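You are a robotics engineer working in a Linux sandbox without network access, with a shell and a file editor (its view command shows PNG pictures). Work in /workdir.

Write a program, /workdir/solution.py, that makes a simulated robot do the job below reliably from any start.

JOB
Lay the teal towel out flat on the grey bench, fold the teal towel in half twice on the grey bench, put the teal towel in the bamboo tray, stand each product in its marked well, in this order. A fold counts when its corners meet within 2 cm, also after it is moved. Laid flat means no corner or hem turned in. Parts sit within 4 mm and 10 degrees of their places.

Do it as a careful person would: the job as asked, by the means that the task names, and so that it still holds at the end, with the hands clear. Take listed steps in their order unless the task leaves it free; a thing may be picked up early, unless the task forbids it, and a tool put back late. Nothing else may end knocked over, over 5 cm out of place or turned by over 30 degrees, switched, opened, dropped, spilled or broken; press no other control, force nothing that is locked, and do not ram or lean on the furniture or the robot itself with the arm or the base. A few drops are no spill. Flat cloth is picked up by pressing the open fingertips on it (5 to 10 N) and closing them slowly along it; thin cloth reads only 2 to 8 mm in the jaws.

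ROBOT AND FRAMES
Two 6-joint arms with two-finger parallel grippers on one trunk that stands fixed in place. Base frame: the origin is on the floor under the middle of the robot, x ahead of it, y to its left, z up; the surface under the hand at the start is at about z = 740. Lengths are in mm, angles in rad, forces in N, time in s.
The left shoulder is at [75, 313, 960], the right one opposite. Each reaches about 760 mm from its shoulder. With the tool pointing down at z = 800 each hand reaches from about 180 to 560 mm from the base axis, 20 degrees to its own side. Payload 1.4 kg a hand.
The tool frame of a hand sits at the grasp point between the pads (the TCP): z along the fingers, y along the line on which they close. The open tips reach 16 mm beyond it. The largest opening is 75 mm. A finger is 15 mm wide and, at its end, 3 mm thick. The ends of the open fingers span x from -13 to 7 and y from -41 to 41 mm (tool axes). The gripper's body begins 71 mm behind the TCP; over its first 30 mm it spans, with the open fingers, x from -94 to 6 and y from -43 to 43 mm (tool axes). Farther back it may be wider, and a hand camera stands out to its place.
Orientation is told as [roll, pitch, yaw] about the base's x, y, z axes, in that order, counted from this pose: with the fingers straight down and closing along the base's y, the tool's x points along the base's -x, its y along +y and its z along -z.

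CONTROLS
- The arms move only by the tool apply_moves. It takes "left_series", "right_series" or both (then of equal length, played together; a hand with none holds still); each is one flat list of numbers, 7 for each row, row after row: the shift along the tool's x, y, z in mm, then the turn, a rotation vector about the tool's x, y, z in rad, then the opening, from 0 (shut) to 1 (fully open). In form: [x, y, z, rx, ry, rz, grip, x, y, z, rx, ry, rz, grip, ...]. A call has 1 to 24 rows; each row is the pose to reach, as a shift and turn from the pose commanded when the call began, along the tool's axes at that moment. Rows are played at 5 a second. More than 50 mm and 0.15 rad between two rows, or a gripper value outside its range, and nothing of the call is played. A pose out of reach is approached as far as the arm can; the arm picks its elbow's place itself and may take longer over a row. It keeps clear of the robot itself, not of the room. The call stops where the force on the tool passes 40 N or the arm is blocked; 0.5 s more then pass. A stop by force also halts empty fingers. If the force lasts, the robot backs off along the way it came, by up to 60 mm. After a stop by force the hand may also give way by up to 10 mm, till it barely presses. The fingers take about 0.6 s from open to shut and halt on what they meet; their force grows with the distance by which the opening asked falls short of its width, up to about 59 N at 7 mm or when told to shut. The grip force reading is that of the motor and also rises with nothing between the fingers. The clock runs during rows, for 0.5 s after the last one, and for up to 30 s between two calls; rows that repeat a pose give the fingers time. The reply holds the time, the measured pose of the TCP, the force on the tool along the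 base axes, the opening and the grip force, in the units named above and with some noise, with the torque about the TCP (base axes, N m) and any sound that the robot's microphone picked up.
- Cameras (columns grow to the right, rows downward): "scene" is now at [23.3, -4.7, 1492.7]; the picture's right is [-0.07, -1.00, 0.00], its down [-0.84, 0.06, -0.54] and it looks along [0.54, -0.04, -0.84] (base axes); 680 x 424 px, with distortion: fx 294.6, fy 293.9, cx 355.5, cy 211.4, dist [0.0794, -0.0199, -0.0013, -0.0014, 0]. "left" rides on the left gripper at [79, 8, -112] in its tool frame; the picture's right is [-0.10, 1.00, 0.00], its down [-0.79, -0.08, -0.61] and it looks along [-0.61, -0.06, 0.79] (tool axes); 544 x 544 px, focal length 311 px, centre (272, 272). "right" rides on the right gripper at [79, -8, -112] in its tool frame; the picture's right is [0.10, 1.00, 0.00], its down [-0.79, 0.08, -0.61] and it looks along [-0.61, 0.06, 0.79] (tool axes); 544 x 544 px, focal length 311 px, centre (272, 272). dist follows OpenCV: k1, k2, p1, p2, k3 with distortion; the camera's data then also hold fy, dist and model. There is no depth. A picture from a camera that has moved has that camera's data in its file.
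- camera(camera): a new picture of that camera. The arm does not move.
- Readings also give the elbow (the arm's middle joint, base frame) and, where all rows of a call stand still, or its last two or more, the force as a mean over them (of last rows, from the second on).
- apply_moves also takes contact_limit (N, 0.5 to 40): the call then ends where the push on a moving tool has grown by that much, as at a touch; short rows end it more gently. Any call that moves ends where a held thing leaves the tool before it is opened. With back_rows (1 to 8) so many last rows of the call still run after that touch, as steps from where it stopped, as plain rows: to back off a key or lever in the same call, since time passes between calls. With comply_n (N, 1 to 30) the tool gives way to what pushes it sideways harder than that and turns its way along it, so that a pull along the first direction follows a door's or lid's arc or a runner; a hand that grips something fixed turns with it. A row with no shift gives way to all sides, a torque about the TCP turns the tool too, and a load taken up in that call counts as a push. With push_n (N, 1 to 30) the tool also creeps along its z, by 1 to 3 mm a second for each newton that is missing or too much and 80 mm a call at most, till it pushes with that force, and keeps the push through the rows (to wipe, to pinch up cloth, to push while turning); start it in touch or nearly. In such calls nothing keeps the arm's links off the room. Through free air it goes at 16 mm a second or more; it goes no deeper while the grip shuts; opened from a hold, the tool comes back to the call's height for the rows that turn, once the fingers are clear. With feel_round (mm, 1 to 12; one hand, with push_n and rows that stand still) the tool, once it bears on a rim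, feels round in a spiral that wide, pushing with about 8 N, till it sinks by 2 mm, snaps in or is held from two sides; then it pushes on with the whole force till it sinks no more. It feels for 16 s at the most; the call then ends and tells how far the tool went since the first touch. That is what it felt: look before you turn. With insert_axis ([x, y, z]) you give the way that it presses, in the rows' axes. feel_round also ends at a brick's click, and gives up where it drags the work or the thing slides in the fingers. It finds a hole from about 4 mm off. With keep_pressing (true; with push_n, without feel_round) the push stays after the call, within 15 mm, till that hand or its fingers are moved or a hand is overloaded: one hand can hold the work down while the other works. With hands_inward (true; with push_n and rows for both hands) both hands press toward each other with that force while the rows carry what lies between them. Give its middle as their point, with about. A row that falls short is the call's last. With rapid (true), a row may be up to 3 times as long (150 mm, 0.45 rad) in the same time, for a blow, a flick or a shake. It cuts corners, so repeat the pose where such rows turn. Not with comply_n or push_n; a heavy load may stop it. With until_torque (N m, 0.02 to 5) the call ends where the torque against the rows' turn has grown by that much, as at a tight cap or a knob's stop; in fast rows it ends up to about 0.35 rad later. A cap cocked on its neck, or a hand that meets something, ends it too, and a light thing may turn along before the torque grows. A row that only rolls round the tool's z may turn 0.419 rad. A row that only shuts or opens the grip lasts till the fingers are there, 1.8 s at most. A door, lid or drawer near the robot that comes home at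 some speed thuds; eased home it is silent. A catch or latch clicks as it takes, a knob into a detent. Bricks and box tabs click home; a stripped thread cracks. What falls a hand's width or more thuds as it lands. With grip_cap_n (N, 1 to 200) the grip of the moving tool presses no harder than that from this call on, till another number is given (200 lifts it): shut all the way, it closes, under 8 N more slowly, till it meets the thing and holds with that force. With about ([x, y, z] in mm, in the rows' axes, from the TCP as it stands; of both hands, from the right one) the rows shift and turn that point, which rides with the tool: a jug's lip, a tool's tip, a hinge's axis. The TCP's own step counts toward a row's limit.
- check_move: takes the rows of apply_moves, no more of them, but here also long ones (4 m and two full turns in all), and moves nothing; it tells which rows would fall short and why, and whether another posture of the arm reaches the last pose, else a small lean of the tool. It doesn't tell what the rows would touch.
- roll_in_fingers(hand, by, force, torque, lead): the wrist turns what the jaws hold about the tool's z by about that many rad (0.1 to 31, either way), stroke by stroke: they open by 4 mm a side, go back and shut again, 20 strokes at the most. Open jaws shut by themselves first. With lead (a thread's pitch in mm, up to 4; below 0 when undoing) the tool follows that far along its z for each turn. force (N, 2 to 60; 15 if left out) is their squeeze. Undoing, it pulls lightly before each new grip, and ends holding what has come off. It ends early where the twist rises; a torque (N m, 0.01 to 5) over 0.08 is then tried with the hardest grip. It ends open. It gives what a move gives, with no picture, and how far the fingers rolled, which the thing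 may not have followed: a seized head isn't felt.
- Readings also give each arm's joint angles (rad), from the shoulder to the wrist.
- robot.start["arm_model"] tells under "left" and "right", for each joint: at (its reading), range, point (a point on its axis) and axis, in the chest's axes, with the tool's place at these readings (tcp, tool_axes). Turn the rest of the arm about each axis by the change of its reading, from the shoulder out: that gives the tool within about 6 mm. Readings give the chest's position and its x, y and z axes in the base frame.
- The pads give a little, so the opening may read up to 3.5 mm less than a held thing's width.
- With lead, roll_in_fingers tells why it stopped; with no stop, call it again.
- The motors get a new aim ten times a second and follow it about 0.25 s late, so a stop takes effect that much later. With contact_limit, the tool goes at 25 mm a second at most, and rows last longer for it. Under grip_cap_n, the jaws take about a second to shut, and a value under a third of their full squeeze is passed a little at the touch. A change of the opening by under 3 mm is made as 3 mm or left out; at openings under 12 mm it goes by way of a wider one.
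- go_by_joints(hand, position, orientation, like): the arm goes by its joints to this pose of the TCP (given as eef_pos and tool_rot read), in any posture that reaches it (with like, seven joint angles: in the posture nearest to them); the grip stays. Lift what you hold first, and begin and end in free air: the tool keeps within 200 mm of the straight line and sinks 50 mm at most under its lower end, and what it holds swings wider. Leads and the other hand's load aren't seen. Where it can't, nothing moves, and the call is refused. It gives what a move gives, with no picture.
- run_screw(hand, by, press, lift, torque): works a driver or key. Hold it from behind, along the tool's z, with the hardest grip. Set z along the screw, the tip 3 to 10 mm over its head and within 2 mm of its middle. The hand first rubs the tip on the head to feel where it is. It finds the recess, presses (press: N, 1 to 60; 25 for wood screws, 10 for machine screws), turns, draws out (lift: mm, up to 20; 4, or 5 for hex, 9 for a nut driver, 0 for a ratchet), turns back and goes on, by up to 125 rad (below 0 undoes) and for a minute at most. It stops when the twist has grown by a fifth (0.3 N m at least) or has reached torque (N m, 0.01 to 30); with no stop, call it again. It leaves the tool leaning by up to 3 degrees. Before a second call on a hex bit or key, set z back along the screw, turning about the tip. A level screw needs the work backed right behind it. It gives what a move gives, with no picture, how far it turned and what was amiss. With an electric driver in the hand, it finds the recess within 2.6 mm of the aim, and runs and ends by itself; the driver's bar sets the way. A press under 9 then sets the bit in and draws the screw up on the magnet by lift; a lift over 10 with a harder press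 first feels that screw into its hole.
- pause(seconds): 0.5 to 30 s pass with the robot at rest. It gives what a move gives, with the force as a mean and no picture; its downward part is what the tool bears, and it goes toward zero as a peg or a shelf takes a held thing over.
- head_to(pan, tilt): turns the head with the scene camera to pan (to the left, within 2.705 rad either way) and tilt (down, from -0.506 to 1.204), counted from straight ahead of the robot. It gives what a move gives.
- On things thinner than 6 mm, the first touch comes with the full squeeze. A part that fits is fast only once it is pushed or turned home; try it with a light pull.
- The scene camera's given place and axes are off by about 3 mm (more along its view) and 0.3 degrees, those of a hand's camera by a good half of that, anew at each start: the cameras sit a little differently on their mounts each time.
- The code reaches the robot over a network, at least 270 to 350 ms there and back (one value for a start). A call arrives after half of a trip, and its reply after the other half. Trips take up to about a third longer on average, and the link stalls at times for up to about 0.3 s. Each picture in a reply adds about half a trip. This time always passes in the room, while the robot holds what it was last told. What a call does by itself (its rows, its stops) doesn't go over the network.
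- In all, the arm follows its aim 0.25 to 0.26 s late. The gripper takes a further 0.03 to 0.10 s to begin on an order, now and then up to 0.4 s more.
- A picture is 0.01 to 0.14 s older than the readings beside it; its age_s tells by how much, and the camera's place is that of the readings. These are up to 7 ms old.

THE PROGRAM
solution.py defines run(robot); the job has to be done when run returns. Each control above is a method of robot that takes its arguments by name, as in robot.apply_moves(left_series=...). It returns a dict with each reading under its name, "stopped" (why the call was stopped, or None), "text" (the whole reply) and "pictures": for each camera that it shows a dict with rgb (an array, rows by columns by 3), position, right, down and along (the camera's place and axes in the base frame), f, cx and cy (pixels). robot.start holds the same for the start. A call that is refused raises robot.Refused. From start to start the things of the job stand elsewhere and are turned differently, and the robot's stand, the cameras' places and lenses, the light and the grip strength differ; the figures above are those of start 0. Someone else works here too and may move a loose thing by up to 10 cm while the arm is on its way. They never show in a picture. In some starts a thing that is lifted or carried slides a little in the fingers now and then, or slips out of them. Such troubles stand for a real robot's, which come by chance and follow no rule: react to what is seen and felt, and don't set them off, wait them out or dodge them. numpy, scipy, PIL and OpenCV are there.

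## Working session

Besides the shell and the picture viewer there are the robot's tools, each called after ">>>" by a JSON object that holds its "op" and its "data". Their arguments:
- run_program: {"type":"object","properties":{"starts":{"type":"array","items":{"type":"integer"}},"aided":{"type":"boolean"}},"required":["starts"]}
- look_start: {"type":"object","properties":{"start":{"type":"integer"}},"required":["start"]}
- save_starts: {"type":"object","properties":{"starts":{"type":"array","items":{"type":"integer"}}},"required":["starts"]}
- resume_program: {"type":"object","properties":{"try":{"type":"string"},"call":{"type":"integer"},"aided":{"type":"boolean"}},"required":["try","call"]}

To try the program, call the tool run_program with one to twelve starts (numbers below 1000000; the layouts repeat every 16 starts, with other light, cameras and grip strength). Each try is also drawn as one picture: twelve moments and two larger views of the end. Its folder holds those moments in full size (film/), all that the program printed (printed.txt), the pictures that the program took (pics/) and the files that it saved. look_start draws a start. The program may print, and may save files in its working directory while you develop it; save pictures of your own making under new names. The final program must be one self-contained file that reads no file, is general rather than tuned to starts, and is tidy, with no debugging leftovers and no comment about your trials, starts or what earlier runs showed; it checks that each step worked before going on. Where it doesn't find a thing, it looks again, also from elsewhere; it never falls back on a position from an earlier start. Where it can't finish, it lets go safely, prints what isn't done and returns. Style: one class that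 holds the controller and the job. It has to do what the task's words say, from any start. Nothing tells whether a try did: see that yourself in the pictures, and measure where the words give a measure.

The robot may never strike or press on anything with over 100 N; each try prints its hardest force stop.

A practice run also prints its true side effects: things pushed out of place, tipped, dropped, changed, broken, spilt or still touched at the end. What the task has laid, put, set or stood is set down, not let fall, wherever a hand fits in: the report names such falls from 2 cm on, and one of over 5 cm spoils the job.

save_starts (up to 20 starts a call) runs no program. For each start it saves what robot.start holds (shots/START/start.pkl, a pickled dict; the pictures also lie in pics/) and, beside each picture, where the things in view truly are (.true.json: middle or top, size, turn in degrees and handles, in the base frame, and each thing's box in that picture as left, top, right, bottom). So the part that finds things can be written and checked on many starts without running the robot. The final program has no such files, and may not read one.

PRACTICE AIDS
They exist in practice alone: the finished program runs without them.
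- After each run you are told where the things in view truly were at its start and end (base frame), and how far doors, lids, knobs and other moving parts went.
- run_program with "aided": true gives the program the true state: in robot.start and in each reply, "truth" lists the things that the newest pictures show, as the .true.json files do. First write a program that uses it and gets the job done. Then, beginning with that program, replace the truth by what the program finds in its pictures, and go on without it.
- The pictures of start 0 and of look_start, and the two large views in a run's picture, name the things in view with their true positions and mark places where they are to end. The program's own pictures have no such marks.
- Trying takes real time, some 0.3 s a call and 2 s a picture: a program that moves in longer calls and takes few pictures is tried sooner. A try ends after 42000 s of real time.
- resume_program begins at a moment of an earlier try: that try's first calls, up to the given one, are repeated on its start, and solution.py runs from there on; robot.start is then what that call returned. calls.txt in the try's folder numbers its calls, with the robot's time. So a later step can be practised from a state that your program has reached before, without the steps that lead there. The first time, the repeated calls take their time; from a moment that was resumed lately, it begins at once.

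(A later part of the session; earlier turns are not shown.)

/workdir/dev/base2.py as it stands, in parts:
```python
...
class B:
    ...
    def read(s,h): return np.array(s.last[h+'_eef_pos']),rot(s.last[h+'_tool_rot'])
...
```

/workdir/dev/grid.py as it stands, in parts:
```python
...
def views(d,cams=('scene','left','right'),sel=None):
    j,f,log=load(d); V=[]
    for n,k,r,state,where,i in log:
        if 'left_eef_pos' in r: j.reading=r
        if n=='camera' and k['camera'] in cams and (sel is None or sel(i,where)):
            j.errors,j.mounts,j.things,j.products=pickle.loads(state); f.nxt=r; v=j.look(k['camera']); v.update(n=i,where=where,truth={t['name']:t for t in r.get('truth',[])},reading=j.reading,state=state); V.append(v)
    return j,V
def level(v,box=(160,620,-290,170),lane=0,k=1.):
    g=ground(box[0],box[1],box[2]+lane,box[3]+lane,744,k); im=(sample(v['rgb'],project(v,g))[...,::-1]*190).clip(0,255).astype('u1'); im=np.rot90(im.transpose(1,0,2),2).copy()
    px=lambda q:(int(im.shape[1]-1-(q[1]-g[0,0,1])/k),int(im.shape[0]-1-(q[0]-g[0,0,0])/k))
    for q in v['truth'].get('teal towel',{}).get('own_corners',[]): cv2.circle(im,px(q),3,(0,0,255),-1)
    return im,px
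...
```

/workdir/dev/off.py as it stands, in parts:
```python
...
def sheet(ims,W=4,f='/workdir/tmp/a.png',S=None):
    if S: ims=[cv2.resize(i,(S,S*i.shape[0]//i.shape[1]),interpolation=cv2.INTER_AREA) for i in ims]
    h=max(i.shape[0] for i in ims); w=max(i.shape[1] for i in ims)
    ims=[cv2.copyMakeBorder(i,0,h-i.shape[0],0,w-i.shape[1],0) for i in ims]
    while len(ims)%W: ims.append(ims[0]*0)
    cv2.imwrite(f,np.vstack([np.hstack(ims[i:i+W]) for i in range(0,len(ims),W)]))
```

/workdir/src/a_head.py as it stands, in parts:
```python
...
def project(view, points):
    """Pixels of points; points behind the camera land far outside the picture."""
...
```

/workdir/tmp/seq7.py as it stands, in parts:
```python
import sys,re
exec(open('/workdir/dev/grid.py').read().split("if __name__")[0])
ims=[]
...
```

```bash
cd /workdir; cat dev/grid.py; grep -n "cam scene" runs/071_start163/out.txt | cut -c1-150 | tail -14; grep -n "W \|TW\|FLAT" runs/071_start167/out.txt | cut -c1-250; grep -n "W \|TW\|FLAT" runs/071_start170/out.txt | cut -c1-250;  grep -n "W \|TW\|FLAT" runs/071_start162/out.txt | cut -c1-250
```

```text
"grid.py RUN what[,what] : rectified scene pictures of all starts of a run; what = index into the scene views"
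exec(open('/workdir/dev/off.py').read())
def load(d):
    st,log=pickle.load(open(d+'/log.pkl','rb')); f=Fake(st); j=Job(Fake({"head pan, tilt":[0,1],**next(q[2] for q in log if "left_eef_pos" in q[2])})); j.robot=f
    if 'left_eef_pos' in st: j.reading=st
    return j,f,log
def views(d,cams=('scene','left','right'),sel=None):
    j,f,log=load(d); V=[]
    for n,k,r,state,where,i in log:
        if 'left_eef_pos' in r: j.reading=r
        if n=='camera' and k['camera'] in cams and (sel is None or sel(i,where)):
            j.errors,j.mounts,j.things,j.products=pickle.loads(state); f.nxt=r; v=j.look(k['camera']); v.update(n=i,where=where,truth={t['name']:t for t in r.get('truth',[])},reading=j.reading,state=state); V.append(v)
    return j,V
def level(v,box=(160,620,-290,170),lane=0,k=1.):
    g=ground(box[0],box[1],box[2]+lane,box[3]+lane,744,k); im=(sample(v['rgb'],project(v,g))[...,::-1]*190).clip(0,255).astype('u1'); im=np.rot90(im.transpose(1,0,2),2).copy()
    px=lambda q:(int(im.shape[1]-1-(q[1]-g[0,0,1])/k),int(im.shape[0]-1-(q[0]-g[0,0,0])/k))
    for q in v['truth'].get('teal towel',{}).get('own_corners',[]): cv2.circle(im,px(q),3,(0,0,255),-1)
    return im,px
if __name__=='__main__':
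    ims=[]; idx=[int(a) for a in sys.argv[2].split(',')]
    for d in sorted(glob.glob(f'/workdir/runs/{sys.argv[1]}*')):
        j,V=views(d,('scene',))
        for i in idx:
            if -len(V)<=i<len(V):
                v=V[i]; t=v['truth'].get('teal towel'); y=t['centre'][1]+60 if t else 0; im,_=level(v,lane=y)
                cv2.putText(im,f"{d.split('start')[1]} #{v['n']} {t and t['lies_open']}",(4,22),0,.8,(0,0,0),2); ims.append(im)
    sheet(ims,int(sys.argv[3]) if len(sys.argv)>3 else 4,S=int(sys.argv[4]) if len(sys.argv)>4 else 300)
118:74 cam scene look/overlook/fold_twice [[213, -71, 746], [217, -74, 760], [508, -97, 751], [520, -95, 745]] 763.0 0.51
159:95 cam scene look/overlook/fold_twice [[300, -74, 745], [303, -76, 750], [288, -72, 759], [307, -68, 761]] 780.0 0.28
162:96 cam scene look/overlook/_run_code [[300, -74, 745], [303, -76, 750], [288, -72, 759], [307, -68, 761]] 780.0 0.28
166:97 cam scene look/overlook/stack [[300, -74, 745], [303, -76, 750], [288, -72, 759], [307, -68, 761]] 780.0 0.28
173:104 cam scene look/overlook/stack [[509, -66, 744], [507, -69, 750], [515, -56, 757], [512, -77, 760]] 779.0 0.28
181:112 cam scene look/relay/_run_code [[495, -41, 774], [503, -24, 774], [508, -20, 773], [515, -23, 804]] 940.0 0.11
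183:114 cam scene look/relay/_run_code [[493, -93, 744], [484, -72, 747], [492, -61, 754], [496, -92, 755]] 797.0 0.24
187:118 cam scene look/overlook/stack [[496, -82, 744], [487, -61, 747], [495, -50, 753], [498, -81, 754]] 781.0 0.27
196:126 cam scene look/relay/_run_code [[529, -14, 783], [519, 1, 771], [533, 4, 774], [535, -3, 800]] 939.0 0.11
198:128 cam scene look/relay/_run_code [[500, -103, 746], [486, -64, 744], [497, -59, 749], [500, -76, 754]] 799.0 0.27
202:132 cam scene look/overlook/stack [[500, -102, 746], [486, -64, 743], [497, -59, 748], [500, -74, 753]] 777.0 0.29
212:141 cam scene look/relay/_run_code [[589, -371, 804], [571, -324, 766], [584, -321, 763], [594, -317, 789]] 944.0 0.12
214:143 cam scene look/relay/_run_code [[539, -445, 748], [527, -378, 748], [540, -372, 755], [541, -388, 753]] 809.0 0.28
218:147 cam scene look/overlook/stack [[539, -446, 748], [527, -378, 748], [540, -372, 754], [541, -387, 753]] 786.0 0.31
53:FLAT 0.924 [298. 309. 303. 280.] [True, True, True, True] [[239.0, -204.0], [231.0, 76.0]]
67:FLAT 0.976 [306. 308. 311. 302.] [True, True, True, True] [[223.0, -211.0], [221.0, 91.0]]
86:W left [272.9  91.2 744. ] None [ 97. -20.  69.] [19. 15.]
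87:W right [ 278.5 -223.3  744. ] None [86. 22. 70.] [15. -0.]
92:W left [278.4  94.2 744. ] None [ 52. -29.  40.] [19. 15.]
93:W right [ 278.6 -225.2  744. ] None [49. 11. 41.] [15. -0.]
98:W left [275.3  92.2 744. ] None [ 44. -32.  18.] [19. 15.]
99:W right [ 267.5 -226.2  744. ] None [36. 12. 11.] [15. -0.]
107:TW 2 [[272.0, -225.0, 748.0], [419.0, -226.0, 748.0], [410.0, 87.0, 748.0], [257.0, 80.0, 748.0]] [147. 313. 153. 305.] 0.496 [[272.0, -224.0, 749.0], [327.0, -231.0, 761.0], [309.0, 67.0, 777.0], [255.0, 85.0, 745.0]]
114:TW 4 [[271.0, -224.0, 752.0], [417.0, -225.0, 752.0], [408.0, 86.0, 752.0], [257.0, 80.0, 752.0]] [146. 311. 152. 305.] 0.491 [[272.0, -224.0, 749.0], [327.0, -231.0, 761.0], [309.0, 67.0, 777.0], [255.0, 85.0, 745.0]]
50:FLAT 0.865 [300. 307. 294. 268.] [True, True, True, True] [[241.0, -190.0], [232.0, 78.0]]
64:FLAT 0.968 [306. 305. 311. 296.] [True, True, True, True] [[226.0, -205.0], [213.0, 91.0]]
83:W left [284.7  95.2 744. ] None [ 83. -16.  71.] [18. -0.]
84:W right [ 281.2 -208.   744. ] None [88. 18. 71.] [16.  0.]
89:W left [286.2  92.8 744. ] None [ 54. -20.  40.] [18. -0.]
90:W right [ 280.6 -208.9  744. ] None [48. 13. 42.] [16.  0.]
95:W left [268.4  86.5 744. ] None [ 53. -21.  15.] [18. -0.]
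96:W right [ 278.3 -214.8  744. ] None [29. 17. 13.] [16.  0.]
104:TW 2 [[288.0, -211.0, 748.0], [434.0, -198.0, 748.0], [376.0, 114.0, 748.0], [238.0, 81.0, 748.0]] [147. 318. 142. 297.] 0.467 [[291.0, -213.0, 746.0], [342.0, -217.0, 758.0], [318.0, 92.0, 756.0], [239.0, 84.0, 745.0]]
119:TW 2 [[215.0, -203.0, 748.0], [524.0, -159.0, 748.0], [492.0, -25.0, 748.0], [209.0, -60.0, 748.0]] [311. 137. 286. 143.] 0.436 [[211.0, -58.0, 747.0], [205.0, -109.0, 759.0], [504.0, -102.0, 756.0], [498.0, -20.0, 745.0]]
122:TW 4 [[214.0, -202.0, 752.0], [521.0, -158.0, 752.0], [490.0, -25.0, 752.0], [208.0, -60.0, 752.0]] [310. 136. 284. 142.] 0.431 [[211.0, -58.0, 747.0], [205.0, -109.0, 759.0], [504.0, -102.0, 756.0], [498.0, -20.0, 745.0]]
50:FLAT 0.936 [285. 306. 298. 293.] [True, True, True, True] [[245.0, -179.0], [237.0, 114.0]]
64:FLAT 0.986 [307. 305. 311. 303.] [True, True, True, True] [[218.0, -185.0], [218.0, 118.0]]
83:W left [293.9 113.8 744. ] None [ 75. -18.  71.] [18.  5.]
84:W right [ 291.1 -189.6  744. ] None [73. 18. 71.] [18. -0.]
89:W left [294.6 112.7 744. ] None [ 52. -25.  41.] [18.  5.]
90:W right [ 289.7 -187.6  744. ] None [53.  9. 41.] [18. -0.]
95:W left [291.3 112.8 744. ] None [ 36. -27.  13.] [18.  5.]
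96:W right [ 279.6 -188.6  744. ] None [36. 11. 12.] [18. -0.]
104:TW 2 [[296.0, -200.0, 748.0], [442.0, -201.0, 748.0], [455.0, 112.0, 748.0], [300.0, 113.0, 748.0]] [146. 313. 155. 313.] 0.502 [[288.0, -196.0, 749.0], [290.0, -201.0, 760.0], [295.0, 108.0, 753.0], [297.0, 116.0, 745.0]]
119:TW 2 [[229.0, -171.0, 748.0], [523.0, -106.0, 748.0], [473.0, 35.0, 748.0], [225.0, -20.0, 748.0]] [301. 149. 254. 151.] 0.441 [[223.0, -18.0, 749.0], [220.0, -22.0, 762.0], [468.0, 37.0, 753.0], [473.0, 40.0, 745.0]]
122:TW 4 [[227.0, -170.0, 752.0], [520.0, -106.0, 752.0], [471.0, 35.0, 752.0], [224.0, -20.0, 752.0]] [300. 149. 252. 150.] 0.437 [[223.0, -18.0, 749.0], [220.0, -22.0, 762.0], [468.0, 37.0, 753.0], [473.0, 40.0, 745.0]]
```

```bash
cd /workdir && sed -n 70,106p runs/071_start167/out.txt | cut -c1-200; sed -n 104,120p runs/071_start162/out.txt | cut -c1-200; cat > tmp/v1.py <<'E'
exec(open('/workdir/dev/grid.py').read().split("if __name__")[0])
ims=[]
for st,ns in ((167,None),(170,None),(162,None)):
    j,V=views(f'/workdir/runs/071_start{st}',('scene',))
    for v in V[-3:]:
        im,_=level(v,lane=0); cv2.putText(im,f"{st} #{v['n']}",(4,22),0,.8,(0,0,0),2); ims.append(im)
sheet(ims,3,S=400)
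E
python3 tmp/v1.py
```

```text
46 cam right look/take_edge/fold [[221, -209, 747], [531, -197, 743], [530, 116, 744], [218, 95, 744]] 753.0 0.99
47 cam left look/take_edge/fold [[221, -209, 747], [531, -197, 743], [530, 116, 744], [218, 95, 744]] 753.0 0.99
48 119.5 press/pinch/take_edge l tips [516.2  89.8 760.2] err [3.4 0.9 1.7] [-0.1 -1.1  0. ] F [-5.0, 1.2, 1.4] gap 42.0
48 119.5 press/pinch/take_edge r tips [ 513.4 -185.4  760.7] err [ 3.5 -3.1  2.2] [-0.6  0.1 -0.6] F [0.1, -0.2, 1.0] gap 42.0
49 121.5 press/pinch/take_edge l tips [514.9  88.8 752. ] err [ 5.7  0.8 21.5] [-0.3 -1.2  0.3] F [9.7, -2.0, 8.5] gap 42.0
49 121.5 press/pinch/take_edge r tips [ 511.4 -184.2  744.1] err [ 4.8 -5.  13.6] [-1.  -0.4 -0.9] F [4.6, 1.4, 6.2] gap 41.8
50 125.2 pinch/take_edge/fold l tips [507.7  85.4 751.3] err [15.9 -1.6 21.4] [-0.9 -3.5  0.1] F [3.4, -0.5, 7.0] gap 4.4
50 125.2 pinch/take_edge/fold r tips [ 506.5 -183.8  743.6] err [17.1 -3.8 13.7] [-0.8 -3.3 -0.3] F [4.6, 1.2, 4.6] gap 5.0
51 126.6 carry/rise/take_edge l tips [512.   86.2 780. ] err [4.  0.7 0.8] [ 0.4 -1.1  0.1] F [-4.4, 1.8, -0.6] gap 4.4
51 126.6 carry/rise/take_edge r tips [ 506.7 -186.8  770.4] err [ 0.1 -2.8 -1.2] [-1.  -0.4 -0.2] F [-5.8, -1.0, -0.5] gap 5.0
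52 132.3 carry/drape/fold l tips [387.8  71.8 824.6] err [-0.9  0.4 -4.4] [-0.5  0.2 -0.3] F [4.9, -2.2, -0.3] gap 4.4
52 132.3 carry/drape/fold r tips [ 382.8 -201.1  825.8] err [-1.1 -1.7 -3.2] [-0.1  0.7 -0.2] F [2.5, -0.2, -0.4] gap 5.0
53 133.8 carry/drape/fold l tips [370.1  71.3 812.6] err [-1.1  0.6 -4.4] [-0.1  0.4 -0.2] F [1.8, -0.3, 0.2] gap 4.4
53 133.8 carry/drape/fold r tips [ 364.8 -200.9  813.8] err [-1.5 -0.7 -3.2] [-0.1  0.8 -0.2] F [2.1, 0.9, -0.7] gap 5.0
54 cam left look/fold/fold_twice [[283, -222, 749], [368, -213, 812], [370, 82, 826], [275, 91, 744]] 829.0 0.51
55 cam right look/fold/fold_twice [[283, -222, 749], [368, -213, 812], [370, 82, 826], [275, 91, 744]] 829.0 0.51
W left [272.9  91.2 744. ] None [ 97. -20.  69.] [19. 15.]
W right [ 278.5 -223.3  744. ] None [86. 22. 70.] [15. -0.]
56 137.3 carry/drape/fold l tips [330.1  65.  783.6] err [-0.   0.8 -3.4] [ 0.2  0.  -0.5] F [1.2, -0.9, -1.0] gap 4.2
56 137.3 carry/drape/fold r tips [ 327.7 -213.9  784.7] err [-1.2 -0.8 -2.2] [-0.2  0.8 -0.4] F [-0.8, 0.5, 2.8] gap 5.0
57 cam left look/fold/fold_twice [[281, -223, 749], [330, -226, 785], [322, 71, 795], [275, 91, 744]] 801.0 0.52
58 cam right look/fold/fold_twice [[281, -223, 749], [330, -226, 785], [322, 71, 795], [275, 91, 744]] 801.0 0.52
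W left [278.4  94.2 744. ] None [ 52. -29.  40.] [19. 15.]
W right [ 278.6 -225.2  744. ] None [49. 11. 41.] [15. -0.]
59 140.8 carry/drape/fold l tips [318.9  60.4 761.8] err [ 7.6 -3.   5.4] [-0.8 -2.   0.1] F [-0.7, 1.7, 4.2] gap 4.2
59 140.8 carry/drape/fold r tips [ 303.1 -214.2  755.2] err [-1.  -0.5 -0.7] [-0.1  0.2 -0.2] F [0.7, -1.3, -0.4] gap 4.8
60 cam left look/fold/fold_twice [[270, -222, 749], [304, -227, 755], [304, 64, 767], [270, 89, 745]] 771.0 0.52
61 cam right look/fold/fold_twice [[270, -222, 749], [304, -227, 755], [304, 64, 767], [270, 89, 745]] 771.0 0.52
W left [275.3  92.2 744. ] None [ 44. -32.  18.] [19. 15.]
W right [ 267.5 -226.2  744. ] None [36. 12. 11.] [15. -0.]
62 144.1 fold/fold_twice/_run_code l tips [331.7  59.7 771.2] err [ 4.3 -4.4  3.7] [-1.1 -2.3  0.1] F [-1.3, 0.2, -0.3] gap 44.2
62 144.1 fold/fold_twice/_run_code r tips [ 319.6 -215.8  765.5] err [-0.6 -0.5 -1.3] [-0.2  0.3 -0.6] F [0.4, 2.2, -1.7] gap 44.0
63 147.6 carry/fold/fold_twice l tips [289.4  62.6 831.9] err [-0.4  1.5 -5.1] [ 0.3 -0.6 -0.1] F [-0.5, -0.4, -1.5] gap 44.4
63 147.6 carry/fold/fold_twice r tips [ 273.7 -216.4  835.2] err [-1.3 -0.5 -1.8] [-0.3 -0.1 -0.9] F [-1.0, 0.3, -0.5] gap 44.0
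64 152.6 carry/travel/park l tips [261.1 468.9 940.1] err [ 0.8 -1.  -3.9] [-0.4 -0.8 -0.5] F [-1.6, -0.8, -0.2] gap 44.4
64 152.6 carry/travel/park r tips [ 257.  -469.6  944.4] err [-2.9  0.5  0.4] [-0.4  0.3 -0.4] F [-2.5, 2.3, -1.4] gap 44.0
65 cam scene look/overlook/fold_twice [[272, -224, 749], [327, -231, 761], [309, 67, 777], [255, 85, 745]] 777.0 0.52
TW 2 [[296.0, -200.0, 748.0], [442.0, -201.0, 748.0], [455.0, 112.0, 748.0], [300.0, 113.0, 748.0]] [146. 313. 155. 313.] 0.502 [[288.0, -196.0, 749.0], [290.0, -201.0, 760.0], [295.0, 108.0, 753.0], 
==== MARK tw63 63 136.6 293
64 142.5 carry/travel/corner_gap r tips [345.6 121.3 792.5] err [-1.  -0.1  1.5] [ 0.3 -0.   0.1] F [-3.9, -5.5, 1.2] gap 75.0
65 cam right look/corner_gap/<genexpr> [[288, -196, 749], [290, -201, 760], [295, 108, 753], [297, 116, 745]] 760.0 0.52
PEEK f1 right 65 6.020797289396148
66 146.9 carry/travel/corner_gap r tips [ 344.6 -191.6  794.1] err [0.9 0.3 3.2] [ 0.2 -0.6 -0.4] F [0.9, -0.6, 0.3] gap 75.0
67 cam right look/corner_gap/<genexpr> [[288, -196, 749], [290, -201, 760], [295, 108, 753], [297, 116, 745]] 760.0 0.52
PEEK f1 right 67 2.1213203435596424
68 152.1 carry/travel/slide r tips [373.6 -45.4 797.3] err [ 0.3 -1.4  3.3] [ 0.2 -0.1 -0.1] F [-1.0, -0.6, 0.1] gap 75.0
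69 153.3 press/slide/fold_twice r tips [373.7 -45.5 765.9] err [ 0.4 -1.5  2.9] [ 0.1 -0.1 -0.1] F [-4.2, -4.0, 1.5] gap 75.0
70 154.9 press/slide/fold_twice r tips [374.9 -43.2 745.8] err [ 1.9 -0.7  5.8] [ 0.3 -0.3 -0.1] F [-2.7, -3.3, 3.9] gap 75.0
71 159.6 carry/slide/fold_twice r tips [354.6 -94.8 744.3] err [1.4 7.7 4.3] [ 1.5 -0.2  0.4] F [1.7, 2.3, 1.9] gap 75.0
72 161.0 carry/rise/slide r tips [352.7 -93.7 803.3] err [-1.7  0.9 -1. ] [ 0.6  0.7 -0. ] F [1.1, 0.5, -2.1] gap 75.0
73 165.1 carry/travel/park r tips [ 259.8 -469.7  946.2] err [-0.2  0.4  2.2] [-0.4 -0.3 -0.1] F [2.5, -0.3, 1.2] gap 75.0
74 cam scene look/overlook/fold_twice [[223, -18, 749], [220, -22, 762], [468, 37, 753], [473, 40, 745]] 783.0 0.47
TW 2 [[229.0, -171.0, 748.0], [523.0, -106.0, 748.0], [473.0, 35.0, 748.0], [225.0, -20.0, 748.0]] [301. 149. 254. 151.] 0.441 [[223.0, -18.0, 749.0], [220.0, -22.0, 762.0], [468.0, 37.0, 753.0], [473
==== MARK tw74 74 165.1 338
```

View /workdir/tmp/a.png

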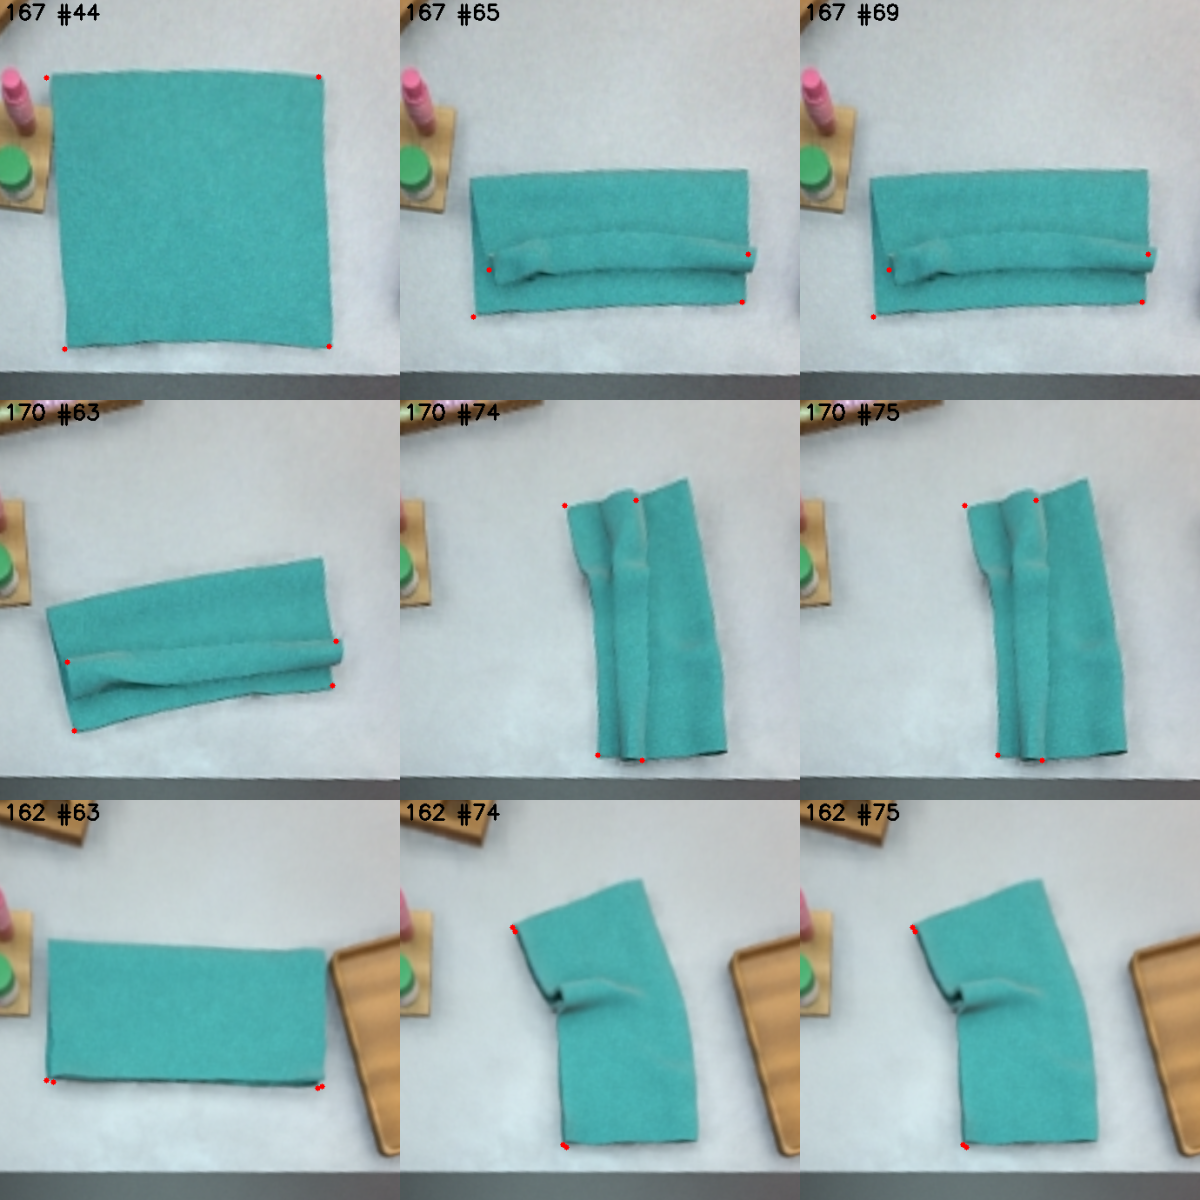

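```bash
cd /workdir && cat > tmp/v2.py <<'E'
exec(open('/workdir/dev/grid.py').read().split("if __name__")[0])
ims=[]
for st in (167,170,162):
    j,V=views(f'/workdir/runs/071_start{st}',('left','right'),lambda i,w:w[1]=='fold')
    for v in V[:6]:
        im=(v['rgb'][...,::-1]*190).clip(0,255).astype('u1').copy()
        for q in v['truth']['teal towel']['own_corners']: cv2.circle(im,tuple(project(v,np.array(q,float)).astype(int).tolist()),4,(0,0,255),-1)
        cv2.putText(im,f"{st} #{v['n']} {v['camera']}",(4,22),0,.8,(0,0,0),2); ims.append(im)
sheet(ims,6,S=300)
E
python3 tmp/v2.py; sed -n 66,103p runs/071_start170/out.txt | cut -c1-170 | grep -v "^W"; ls runs/071_start167/film | head -20
```

```text
43 122.4 carry/travel/take_edge r tips [ 509.4 -164.3  804.7] err [-0.9 -0.4  0.2] [-0.   0.1  0.1] F [-0.9, 0.1, 0.2] gap 74.9
44 cam right look/take_edge/fold [[229, -206, 746], [539, -177, 743], [526, 133, 743], [214, 93, 744]] 752.0 0.98
45 cam left look/take_edge/fold [[229, -206, 746], [539, -177, 743], [526, 133, 743], [214, 93, 744]] 752.0 0.98
46 125.1 press/pinch/take_edge l tips [501.6 112.9 762.4] err [-0.4 -1.1  3.9] [-0.2 -0.1 -0.1] F [2.4, -1.0, -0.2] gap 42.1
46 125.1 press/pinch/take_edge r tips [ 515.4 -164.4  760.8] err [-1.7  0.1  2.3] [-0.1  0.1  0.1] F [-0.4, 0.5, 0.9] gap 41.7
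47 127.0 press/pinch/take_edge l tips [503.8 113.  742.1] err [ 1.5 -2.1 11.6] [-0.3 -0.2  0. ] F [-2.3, 0.1, 3.0] gap 42.1
47 127.0 press/pinch/take_edge r tips [ 517.8 -163.4  741.2] err [-1.   1.2 10.7] [-0.  -0.2  0.1] F [-2.1, -0.4, 2.7] gap 41.7
48 130.6 pinch/take_edge/fold l tips [494.3 111.4 743.5] err [ 9.3 -1.9 13.6] [-0.1 -2.1 -0.3] F [-2.2, 0.9, 4.3] gap 3.9
48 130.6 pinch/take_edge/fold r tips [ 511.9 -165.1  740.2] err [10.5  1.2 10.3] [ 0.4 -2.   0.1] F [-3.5, -2.5, 3.9] gap 3.9
49 132.0 carry/rise/take_edge l tips [495.9 109.7 771.6] err [ 1.4 -1.7  0.1] [-0.1 -0.7 -0.2] F [-12.9, 6.9, 0.8] gap 3.9
49 132.0 carry/rise/take_edge r tips [ 514.1 -164.4  769.1] err [2.  0.8 1. ] [-0.3 -0.7  0.3] F [-8.4, -3.2, -0.9] gap 3.9
50 137.7 carry/drape/fold l tips [385.1  81.3 828. ] err [ 1.2  1.7 -0.9] [0.3 0.2 0.1] F [1.1, -0.3, -1.3] gap 3.9
50 137.7 carry/drape/fold r tips [ 386.1 -188.7  826.5] err [-2.5 -2.1 -2.5] [-0.2  0.9  0.3] F [4.4, 1.5, -0.8] gap 3.9
51 139.1 carry/drape/fold l tips [367.5  78.9 814.8] err [ 1.   1.1 -2.2] [0.3 0.3 0.1] F [2.3, -2.5, -1.3] gap 3.9
51 139.1 carry/drape/fold r tips [ 368.9 -190.   815. ] err [-2.3 -1.6 -2. ] [-0.2  0.9  0.3] F [2.6, 0.7, -1.0] gap 3.9
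52 cam left look/fold/fold_twice [[285, -208, 746], [374, -209, 814], [371, 100, 810], [291, 103, 745]] 834.0 0.49
53 cam right look/fold/fold_twice [[285, -208, 746], [373, -209, 814], [371, 100, 810], [291, 103, 745]] 834.0 0.49
54 142.4 carry/drape/fold l tips [340.4  73.2 783.7] err [-2.2 -2.9 -3.3] [-0.6  1.1 -0.6] F [1.1, -1.6, -0.3] gap 3.9
54 142.4 carry/drape/fold r tips [ 329.1 -195.4  785.9] err [-2.   1.2 -1. ] [0.8 0.9 0.5] F [2.5, 0.9, 0.1] gap 3.9
55 cam left look/fold/fold_twice [[285, -208, 746], [335, -215, 784], [344, 96, 778], [291, 103, 745]] 803.0 0.46
56 cam right look/fold/fold_twice [[285, -208, 746], [335, -215, 784], [344, 96, 778], [291, 103, 745]] 803.0 0.46
57 145.7 carry/drape/fold l tips [321.3  65.6 758.5] err [ 1.8 -5.5  2.6] [-0.6  0.4 -0.8] F [0.7, -0.5, 2.3] gap 3.9
57 145.7 carry/drape/fold r tips [ 307.2 -197.6  757.2] err [1.3 2.7 1.1] [ 0.1 -0.6  0.8] F [-0.7, 0.1, 0.4] gap 3.9
58 cam left look/fold/fold_twice [[283, -209, 746], [313, -216, 755], [327, 90, 754], [275, 95, 746]] 782.0 0.46
59 cam right look/fold/fold_twice [[283, -209, 746], [313, -216, 755], [327, 90, 754], [275, 95, 746]] 782.0 0.46
60 148.9 fold/fold_twice/_run_code l tips [336.   72.2 768.7] err [ 1.2 -3.7  1. ] [-0.6 -1.   0.1] F [-1.0, 0.1, 0.4] gap 43.7
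60 148.9 fold/fold_twice/_run_code r tips [ 321.7 -202.1  764.5] err [-1.3 -0.8 -0.7] [-0.3  0.2 -0.3] F [0.0, 0.8, -1.1] gap 44.1
61 152.4 carry/fold/fold_twice l tips [283.8  63.4 838.3] err [-0.1  0.2  1.3] [ 0.2 -0.2  0.1] F [-1.3, 1.8, -0.3] gap 43.7
61 152.4 carry/fold/fold_twice r tips [ 285.2 -209.2  837.2] err [-0.5 -1.   0.2] [-0.3 -0.1 -0. ] F [-0.6, -0.2, -0.6] gap 44.1
62 157.3 carry/travel/park l tips [261.4 471.1 944.1] err [1.3 1.  0.1] [ 0.3 -0.2 -0.3] F [-1.9, -1.4, -0.3] gap 43.7
62 157.3 carry/travel/park r tips [ 259.2 -468.4  943.2] err [-0.9  1.7 -0.8] [-0.1 -0.4  0.2] F [-1.7, 0.4, 0.3] gap 44.1
63 cam scene look/overlook/fold_twice [[291, -213, 746], [342, -217, 758], [318, 92, 756], [239, 84, 745]] 770.0 0.46
00_0s.png
01_16s.png
02_27s.png
03_35s.png
04_53s.png
05_75s.png
06_93s.png
07_100s.png
08_117s.png
09_132s.png
10_153s.png
11_165s.png
```

View /workdir/tmp/a.png

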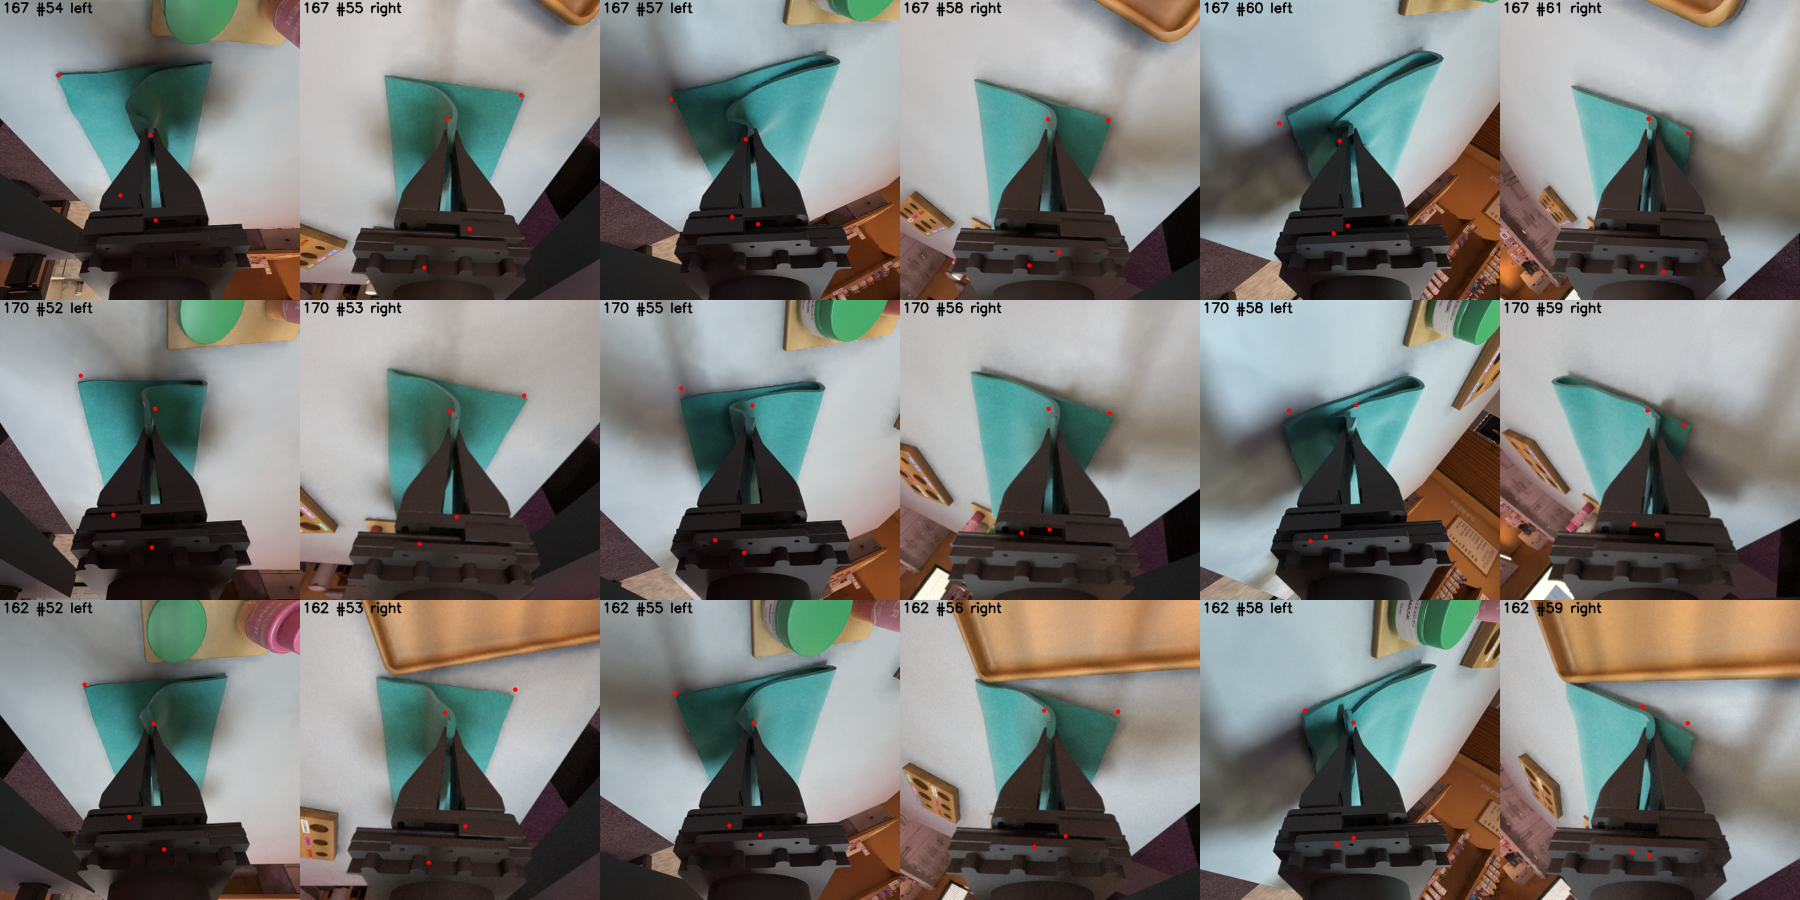

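```bash
cd /workdir && for s in 144 147 148 150 151 152 153; do echo $s; grep -n "put_in_tray\|press/pinch/take_edge\|pinch/take_edge" runs/070_start$s/out.txt | grep -B4 -A0 "pinch/take_edge/put_in_tray" | cut -c1-170 | tail -3; done; for s in 160 163 164 171; do echo $s; grep -B2 "pinch/take_edge/relay" runs/071_start$s/out.txt | cut -c1-170 | head -3; done
```

```text
144
198:118 278.8 press/pinch/take_edge r tips [ 382.6 -120.1  774.6] err [0.5 0.8 2.6] [ 0.1 -0.2  0. ] F [-0.2, 0.2, 0.3] gap 47.8
199:119 280.9 press/pinch/take_edge r tips [ 383.7 -120.4  749.3] err [2.1 1.2 9.3] [ 0.2 -0.2 -0.1] F [-3.0, -1.8, 6.5] gap 47.8
200:120 284.5 pinch/take_edge/put_in_tray r tips [ 399.2 -100.4  750.9] err [ 6.7  2.6 11.1] [ 1.7 -2.   0.2] F [-0.7, -1.4, 4.9] gap 7.7
147
198:118 289.6 press/pinch/take_edge r tips [ 399.9 -163.   773.5] err [1.9 0.5 1.5] [ 0.1 -0.5  0.1] F [0.1, -1.3, 1.5] gap 48.0
199:119 291.6 press/pinch/take_edge r tips [ 398.  -163.4  747.8] err [2.1 0.7 7.7] [ 0.3 -0.6  0. ] F [-2.8, -1.0, 7.3] gap 48.0
200:120 295.3 pinch/take_edge/put_in_tray r tips [ 412.5 -141.9  752.2] err [ 5.7  3.7 12.3] [ 2.2 -1.8  1. ] F [-6.0, -0.8, 6.5] gap 8.6
148
217:128 328.5 press/pinch/take_edge r tips [ 324.  -126.1  774.8] err [1.2 0.8 2.8] [-0.1 -0.3 -0.1] F [-2.0, -0.6, 1.4] gap 47.4
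218:129 330.6 press/pinch/take_edge r tips [ 323.6 -127.3  747.7] err [2.1 0.4 7.7] [ 0.  -0.2 -0.2] F [-1.2, -1.1, 7.0] gap 47.4
219:130 334.3 pinch/take_edge/put_in_tray r tips [ 323.9 -100.1  753.9] err [ 2.9  5.9 13.9] [ 3.4  0.4 -0.1] F [-0.1, -1.7, 8.1] gap 7.7
150
183:109 241.1 press/pinch/take_edge r tips [ 339.4 -125.2  773.6] err [ 2.8 -0.9  1.6] [-0.1 -0.3 -0. ] F [0.8, 0.3, 0.8] gap 48.1
184:110 243.3 press/pinch/take_edge r tips [ 337.8 -124.4  746. ] err [ 3.9 -1.1  6. ] [ 0.  -0.7 -0. ] F [-0.3, -0.8, 4.2] gap 48.1
185:111 247.0 pinch/take_edge/put_in_tray r tips [330.8 -99.  752.1] err [-0.4  2.9 12.2] [ 2.5  1.4 -0.4] F [-0.1, -1.9, 5.8] gap 8.6
151
198:118 268.4 press/pinch/take_edge r tips [ 404.8 -120.5  774.4] err [ 2.3 -0.7  2.4] [-0.1 -0.3  0.2] F [1.2, 0.1, 1.2] gap 48.1
199:119 270.5 press/pinch/take_edge r tips [ 403.3 -118.8  748.4] err [3.2 0.3 8.4] [ 0.1 -0.5  0.1] F [-0.5, -0.7, 5.0] gap 48.1
200:120 274.1 pinch/take_edge/put_in_tray r tips [417.7 -96.7 752.9] err [ 7.9  3.1 13. ] [ 2.  -1.8  0.3] F [-5.1, -2.2, 6.6] gap 8.1
152
236:138 335.8 press/pinch/take_edge r tips [ 322.2 -131.1  775. ] err [-0.3  1.8  3.1] [-0.1 -0.  -0.1] F [0.8, 0.5, 0.9] gap 48.0
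237:139 337.9 press/pinch/take_edge r tips [ 323.  -133.5  747.9] err [0.3 1.1 7.9] [ 0.1  0.3 -0.4] F [-2.0, -0.2, 6.9] gap 48.0
238:140 341.6 pinch/take_edge/put_in_tray r tips [ 326.6 -110.9  750.8] err [ 4.8  2.3 11. ] [ 2.3 -0.3 -0.4] F [0.9, -3.0, 5.0] gap 8.6
153
183:109 261.4 press/pinch/take_edge r tips [ 366.1 -185.3  775.5] err [1.2 0.3 3.5] [-0.  -0.3 -0.2] F [-0.1, -0.1, 0.4] gap 47.6
184:110 263.5 press/pinch/take_edge r tips [ 364.3 -185.9  744. ] err [ 0.8 -0.1  4. ] [-0.1 -0.1 -0.2] F [-0.8, -0.1, 1.9] gap 47.6
185:111 267.2 pinch/take_edge/put_in_tray r tips [ 366.8 -162.1  751.6] err [ 1.2  2.3 11.8] [ 2.4  0.6 -0.6] F [0.8, -1.9, 6.4] gap 7.2
160
107 249.8 press/pinch/take_edge r tips [ 366.1 -133.1  774.3] err [1.  0.6 2.3] [-0.1 -0.1 -0.2] F [0.8, 0.1, 0.9] gap 48.0
108 251.8 press/pinch/take_edge r tips [ 365.6 -133.5  749.3] err [1.7 0.7 9.3] [-0.1 -0.1 -0.2] F [-0.8, -1.6, 7.5] gap 48.0
109 255.5 pinch/take_edge/relay r tips [ 376.3 -109.   753.9] err [ 6.1  4.3 13.9] [ 3.  -1.4  0.3] F [-2.1, -2.9, 6.7] gap 9.0
163
107 251.1 press/pinch/take_edge r tips [ 375.6 -166.2  774. ] err [ 0.8 -1.7  2. ] [-0.1 -0.4 -0.2] F [0.7, -0.6, 1.1] gap 48.0
108 253.3 press/pinch/take_edge r tips [ 375.6 -163.   746.4] err [ 1.6 -0.3  6.3] [-0.  -0.6 -0.1] F [-1.8, -1.4, 5.5] gap 48.1
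109 256.9 pinch/take_edge/relay r tips [ 389.4 -139.1  751.6] err [ 8.2  3.3 11.8] [ 2.  -1.8  0.1] F [3.9, -0.7, 2.7] gap 9.6
164
119 279.0 press/pinch/take_edge r tips [ 327.5 -137.   775. ] err [ 0.4 -0.8  3.1] [-0.2 -0.2  0.2] F [0.0, -0.2, 0.7] gap 48.0
120 281.0 press/pinch/take_edge r tips [ 327.8 -135.8  748.2] err [ 1.2 -0.6  8.3] [-0.1 -0.2  0.1] F [0.6, -0.3, 6.8] gap 48.0
121 284.8 pinch/take_edge/relay r tips [ 329.7 -108.6  753.1] err [ 2.9  4.9 13.2] [ 3.   0.4 -0.4] F [-1.9, -2.8, 7.5] gap 7.7
171
135 305.3 press/pinch/take_edge r tips [ 328.5 -157.   776.8] err [ 4.7 -0.2  4.8] [ 0.  -0.6 -0.2] F [0.4, 2.4, 2.2] gap 47.8
136 307.3 press/pinch/take_edge r tips [ 324.7 -156.2  748.3] err [5.7 0.3 8.3] [ 0.1 -0.9 -0. ] F [0.2, -1.6, 4.6] gap 47.9
137 311.1 pinch/take_edge/relay r tips [ 324.6 -129.9  753.6] err [ 4.8  5.1 13.7] [ 2.9 -0.6  0.2] F [0.2, -1.7, 4.3] gap 8.0
```

```bash
cd /workdir && cat > tmp/v3.py <<'E'
exec(open('/workdir/dev/grid.py').read().split("if __name__")[0])
ims=[]
for st in (160,164,171):
    j,V=views(f'/workdir/runs/071_start{st}',('right','scene'),lambda i,w:w[1] in('relay','take_edge') and 'relay' in w or w[2]=='stack')
    for v in V[1:7]:
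        im=(v['rgb'][...,::-1]*190).clip(0,255).astype('u1').copy()
        for q in v['truth']['teal towel']['own_corners']: cv2.circle(im,tuple(project(v,np.array(q,float)).astype(int).tolist()),2 if v['camera']=='scene' else 4,(0,0,255),-1)
        if v['camera']=='scene':
            c=project(v,np.array(v['truth']['teal towel']['centre'],float)).astype(int); im=cv2.resize(im[c[1]-60:c[1]+60,c[0]-60:c[0]+60],(480,480),interpolation=cv2.INTER_CUBIC)
        cv2.putText(im,f"{st} #{v['n']} {v['camera']}",(4,22),0,.8,(0,0,0),2); ims.append(im)
sheet(ims,6,S=300)
E
python3 tmp/v3.py
```

```text
(no output)
```

View /workdir/tmp/a.png

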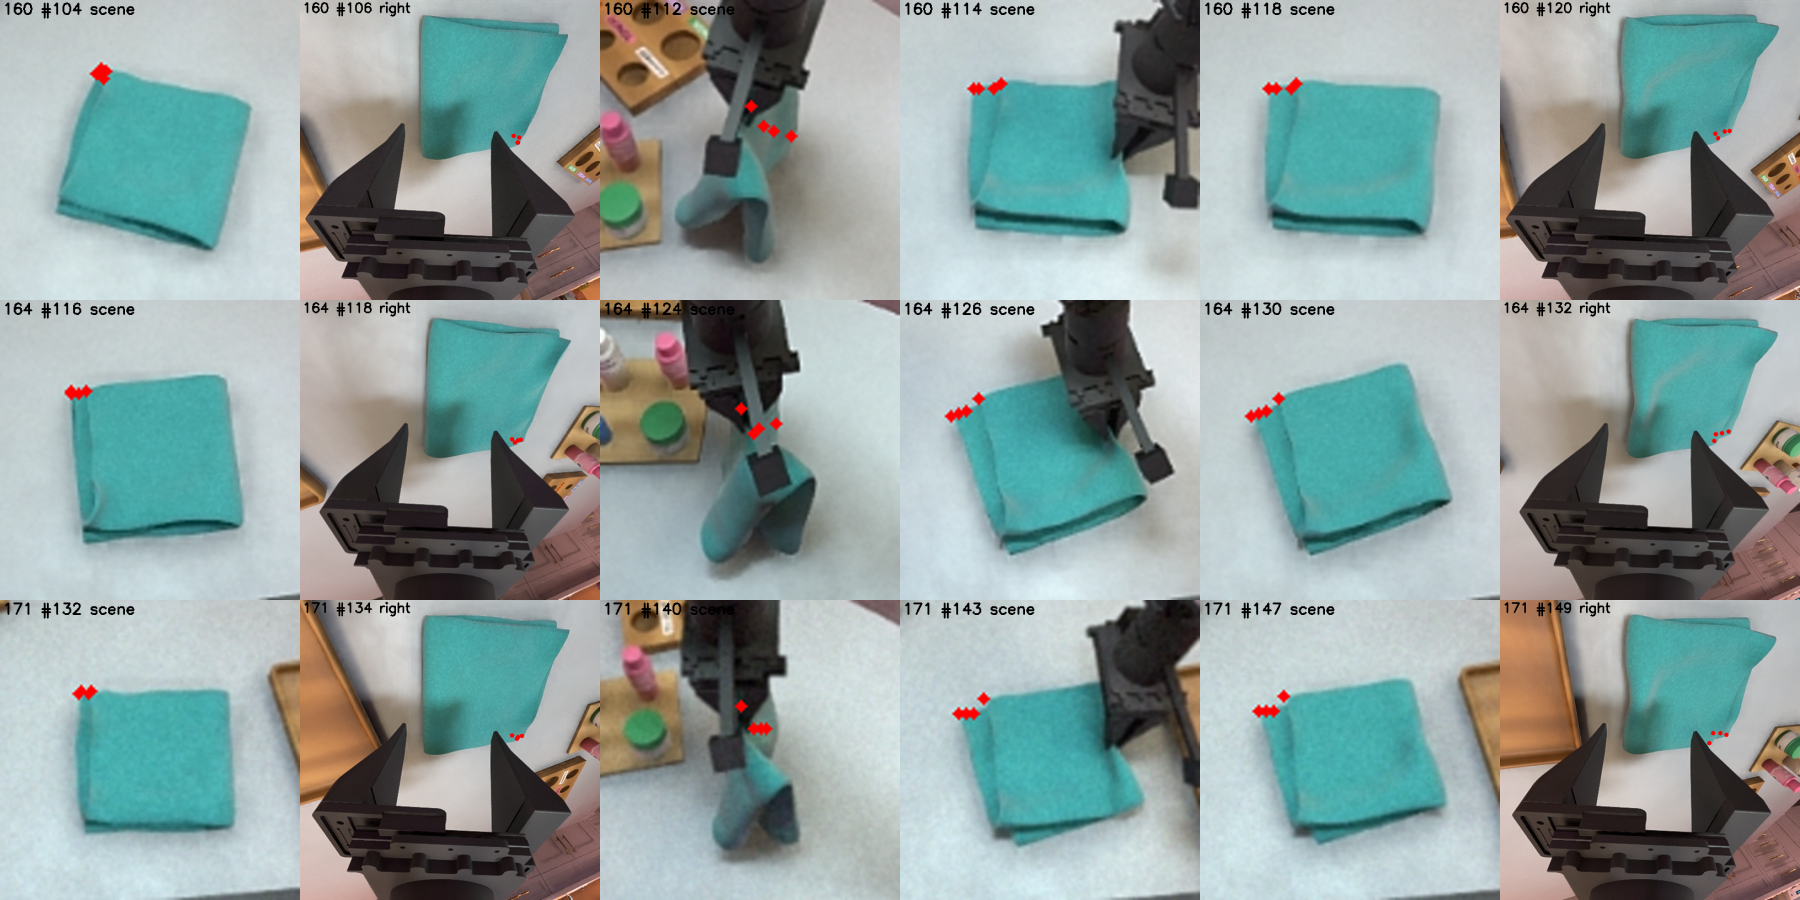

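```bash
cd /workdir && cat > tmp/v4.py <<'E'
exec(open('/workdir/dev/grid.py').read().split("if __name__")[0])
ims=[]
for st in (147,148,150,153):
    j,V=views(f'/workdir/runs/070_start{st}',('right','scene'),lambda i,w:'stow' in w or 'put_in_tray' in w)
    k=next(i for i,v in enumerate(V) if 'put_in_tray' in v['where'])
    for v in V[k-1:k+3]:
        g=v['rgb'][...,::-1]; im=(g*190).clip(0,255).astype('u1').copy()
        if v['camera']=='scene':
            c=project(v,np.array(v['truth']['teal towel']['centre'],float)).astype(int); im=cv2.resize(im[c[1]-50:c[1]+50,c[0]-50:c[0]+50],(544,544),interpolation=cv2.INTER_CUBIC)
        else:
            for q in v['truth']['teal towel']['own_corners']: cv2.circle(im,tuple(project(v,np.array(q,float)).astype(int).tolist()),3,(0,0,255),-1)
        im=((im.astype(float)-60)*1.7).clip(0,255).astype('u1')
        cv2.putText(im,f"{st} #{v['n']} {v['camera']}",(4,22),0,.8,(0,0,255),2); ims.append(im)
sheet(ims,4,S=400)
E
python3 tmp/v4.py
```

```text
(no output)
```

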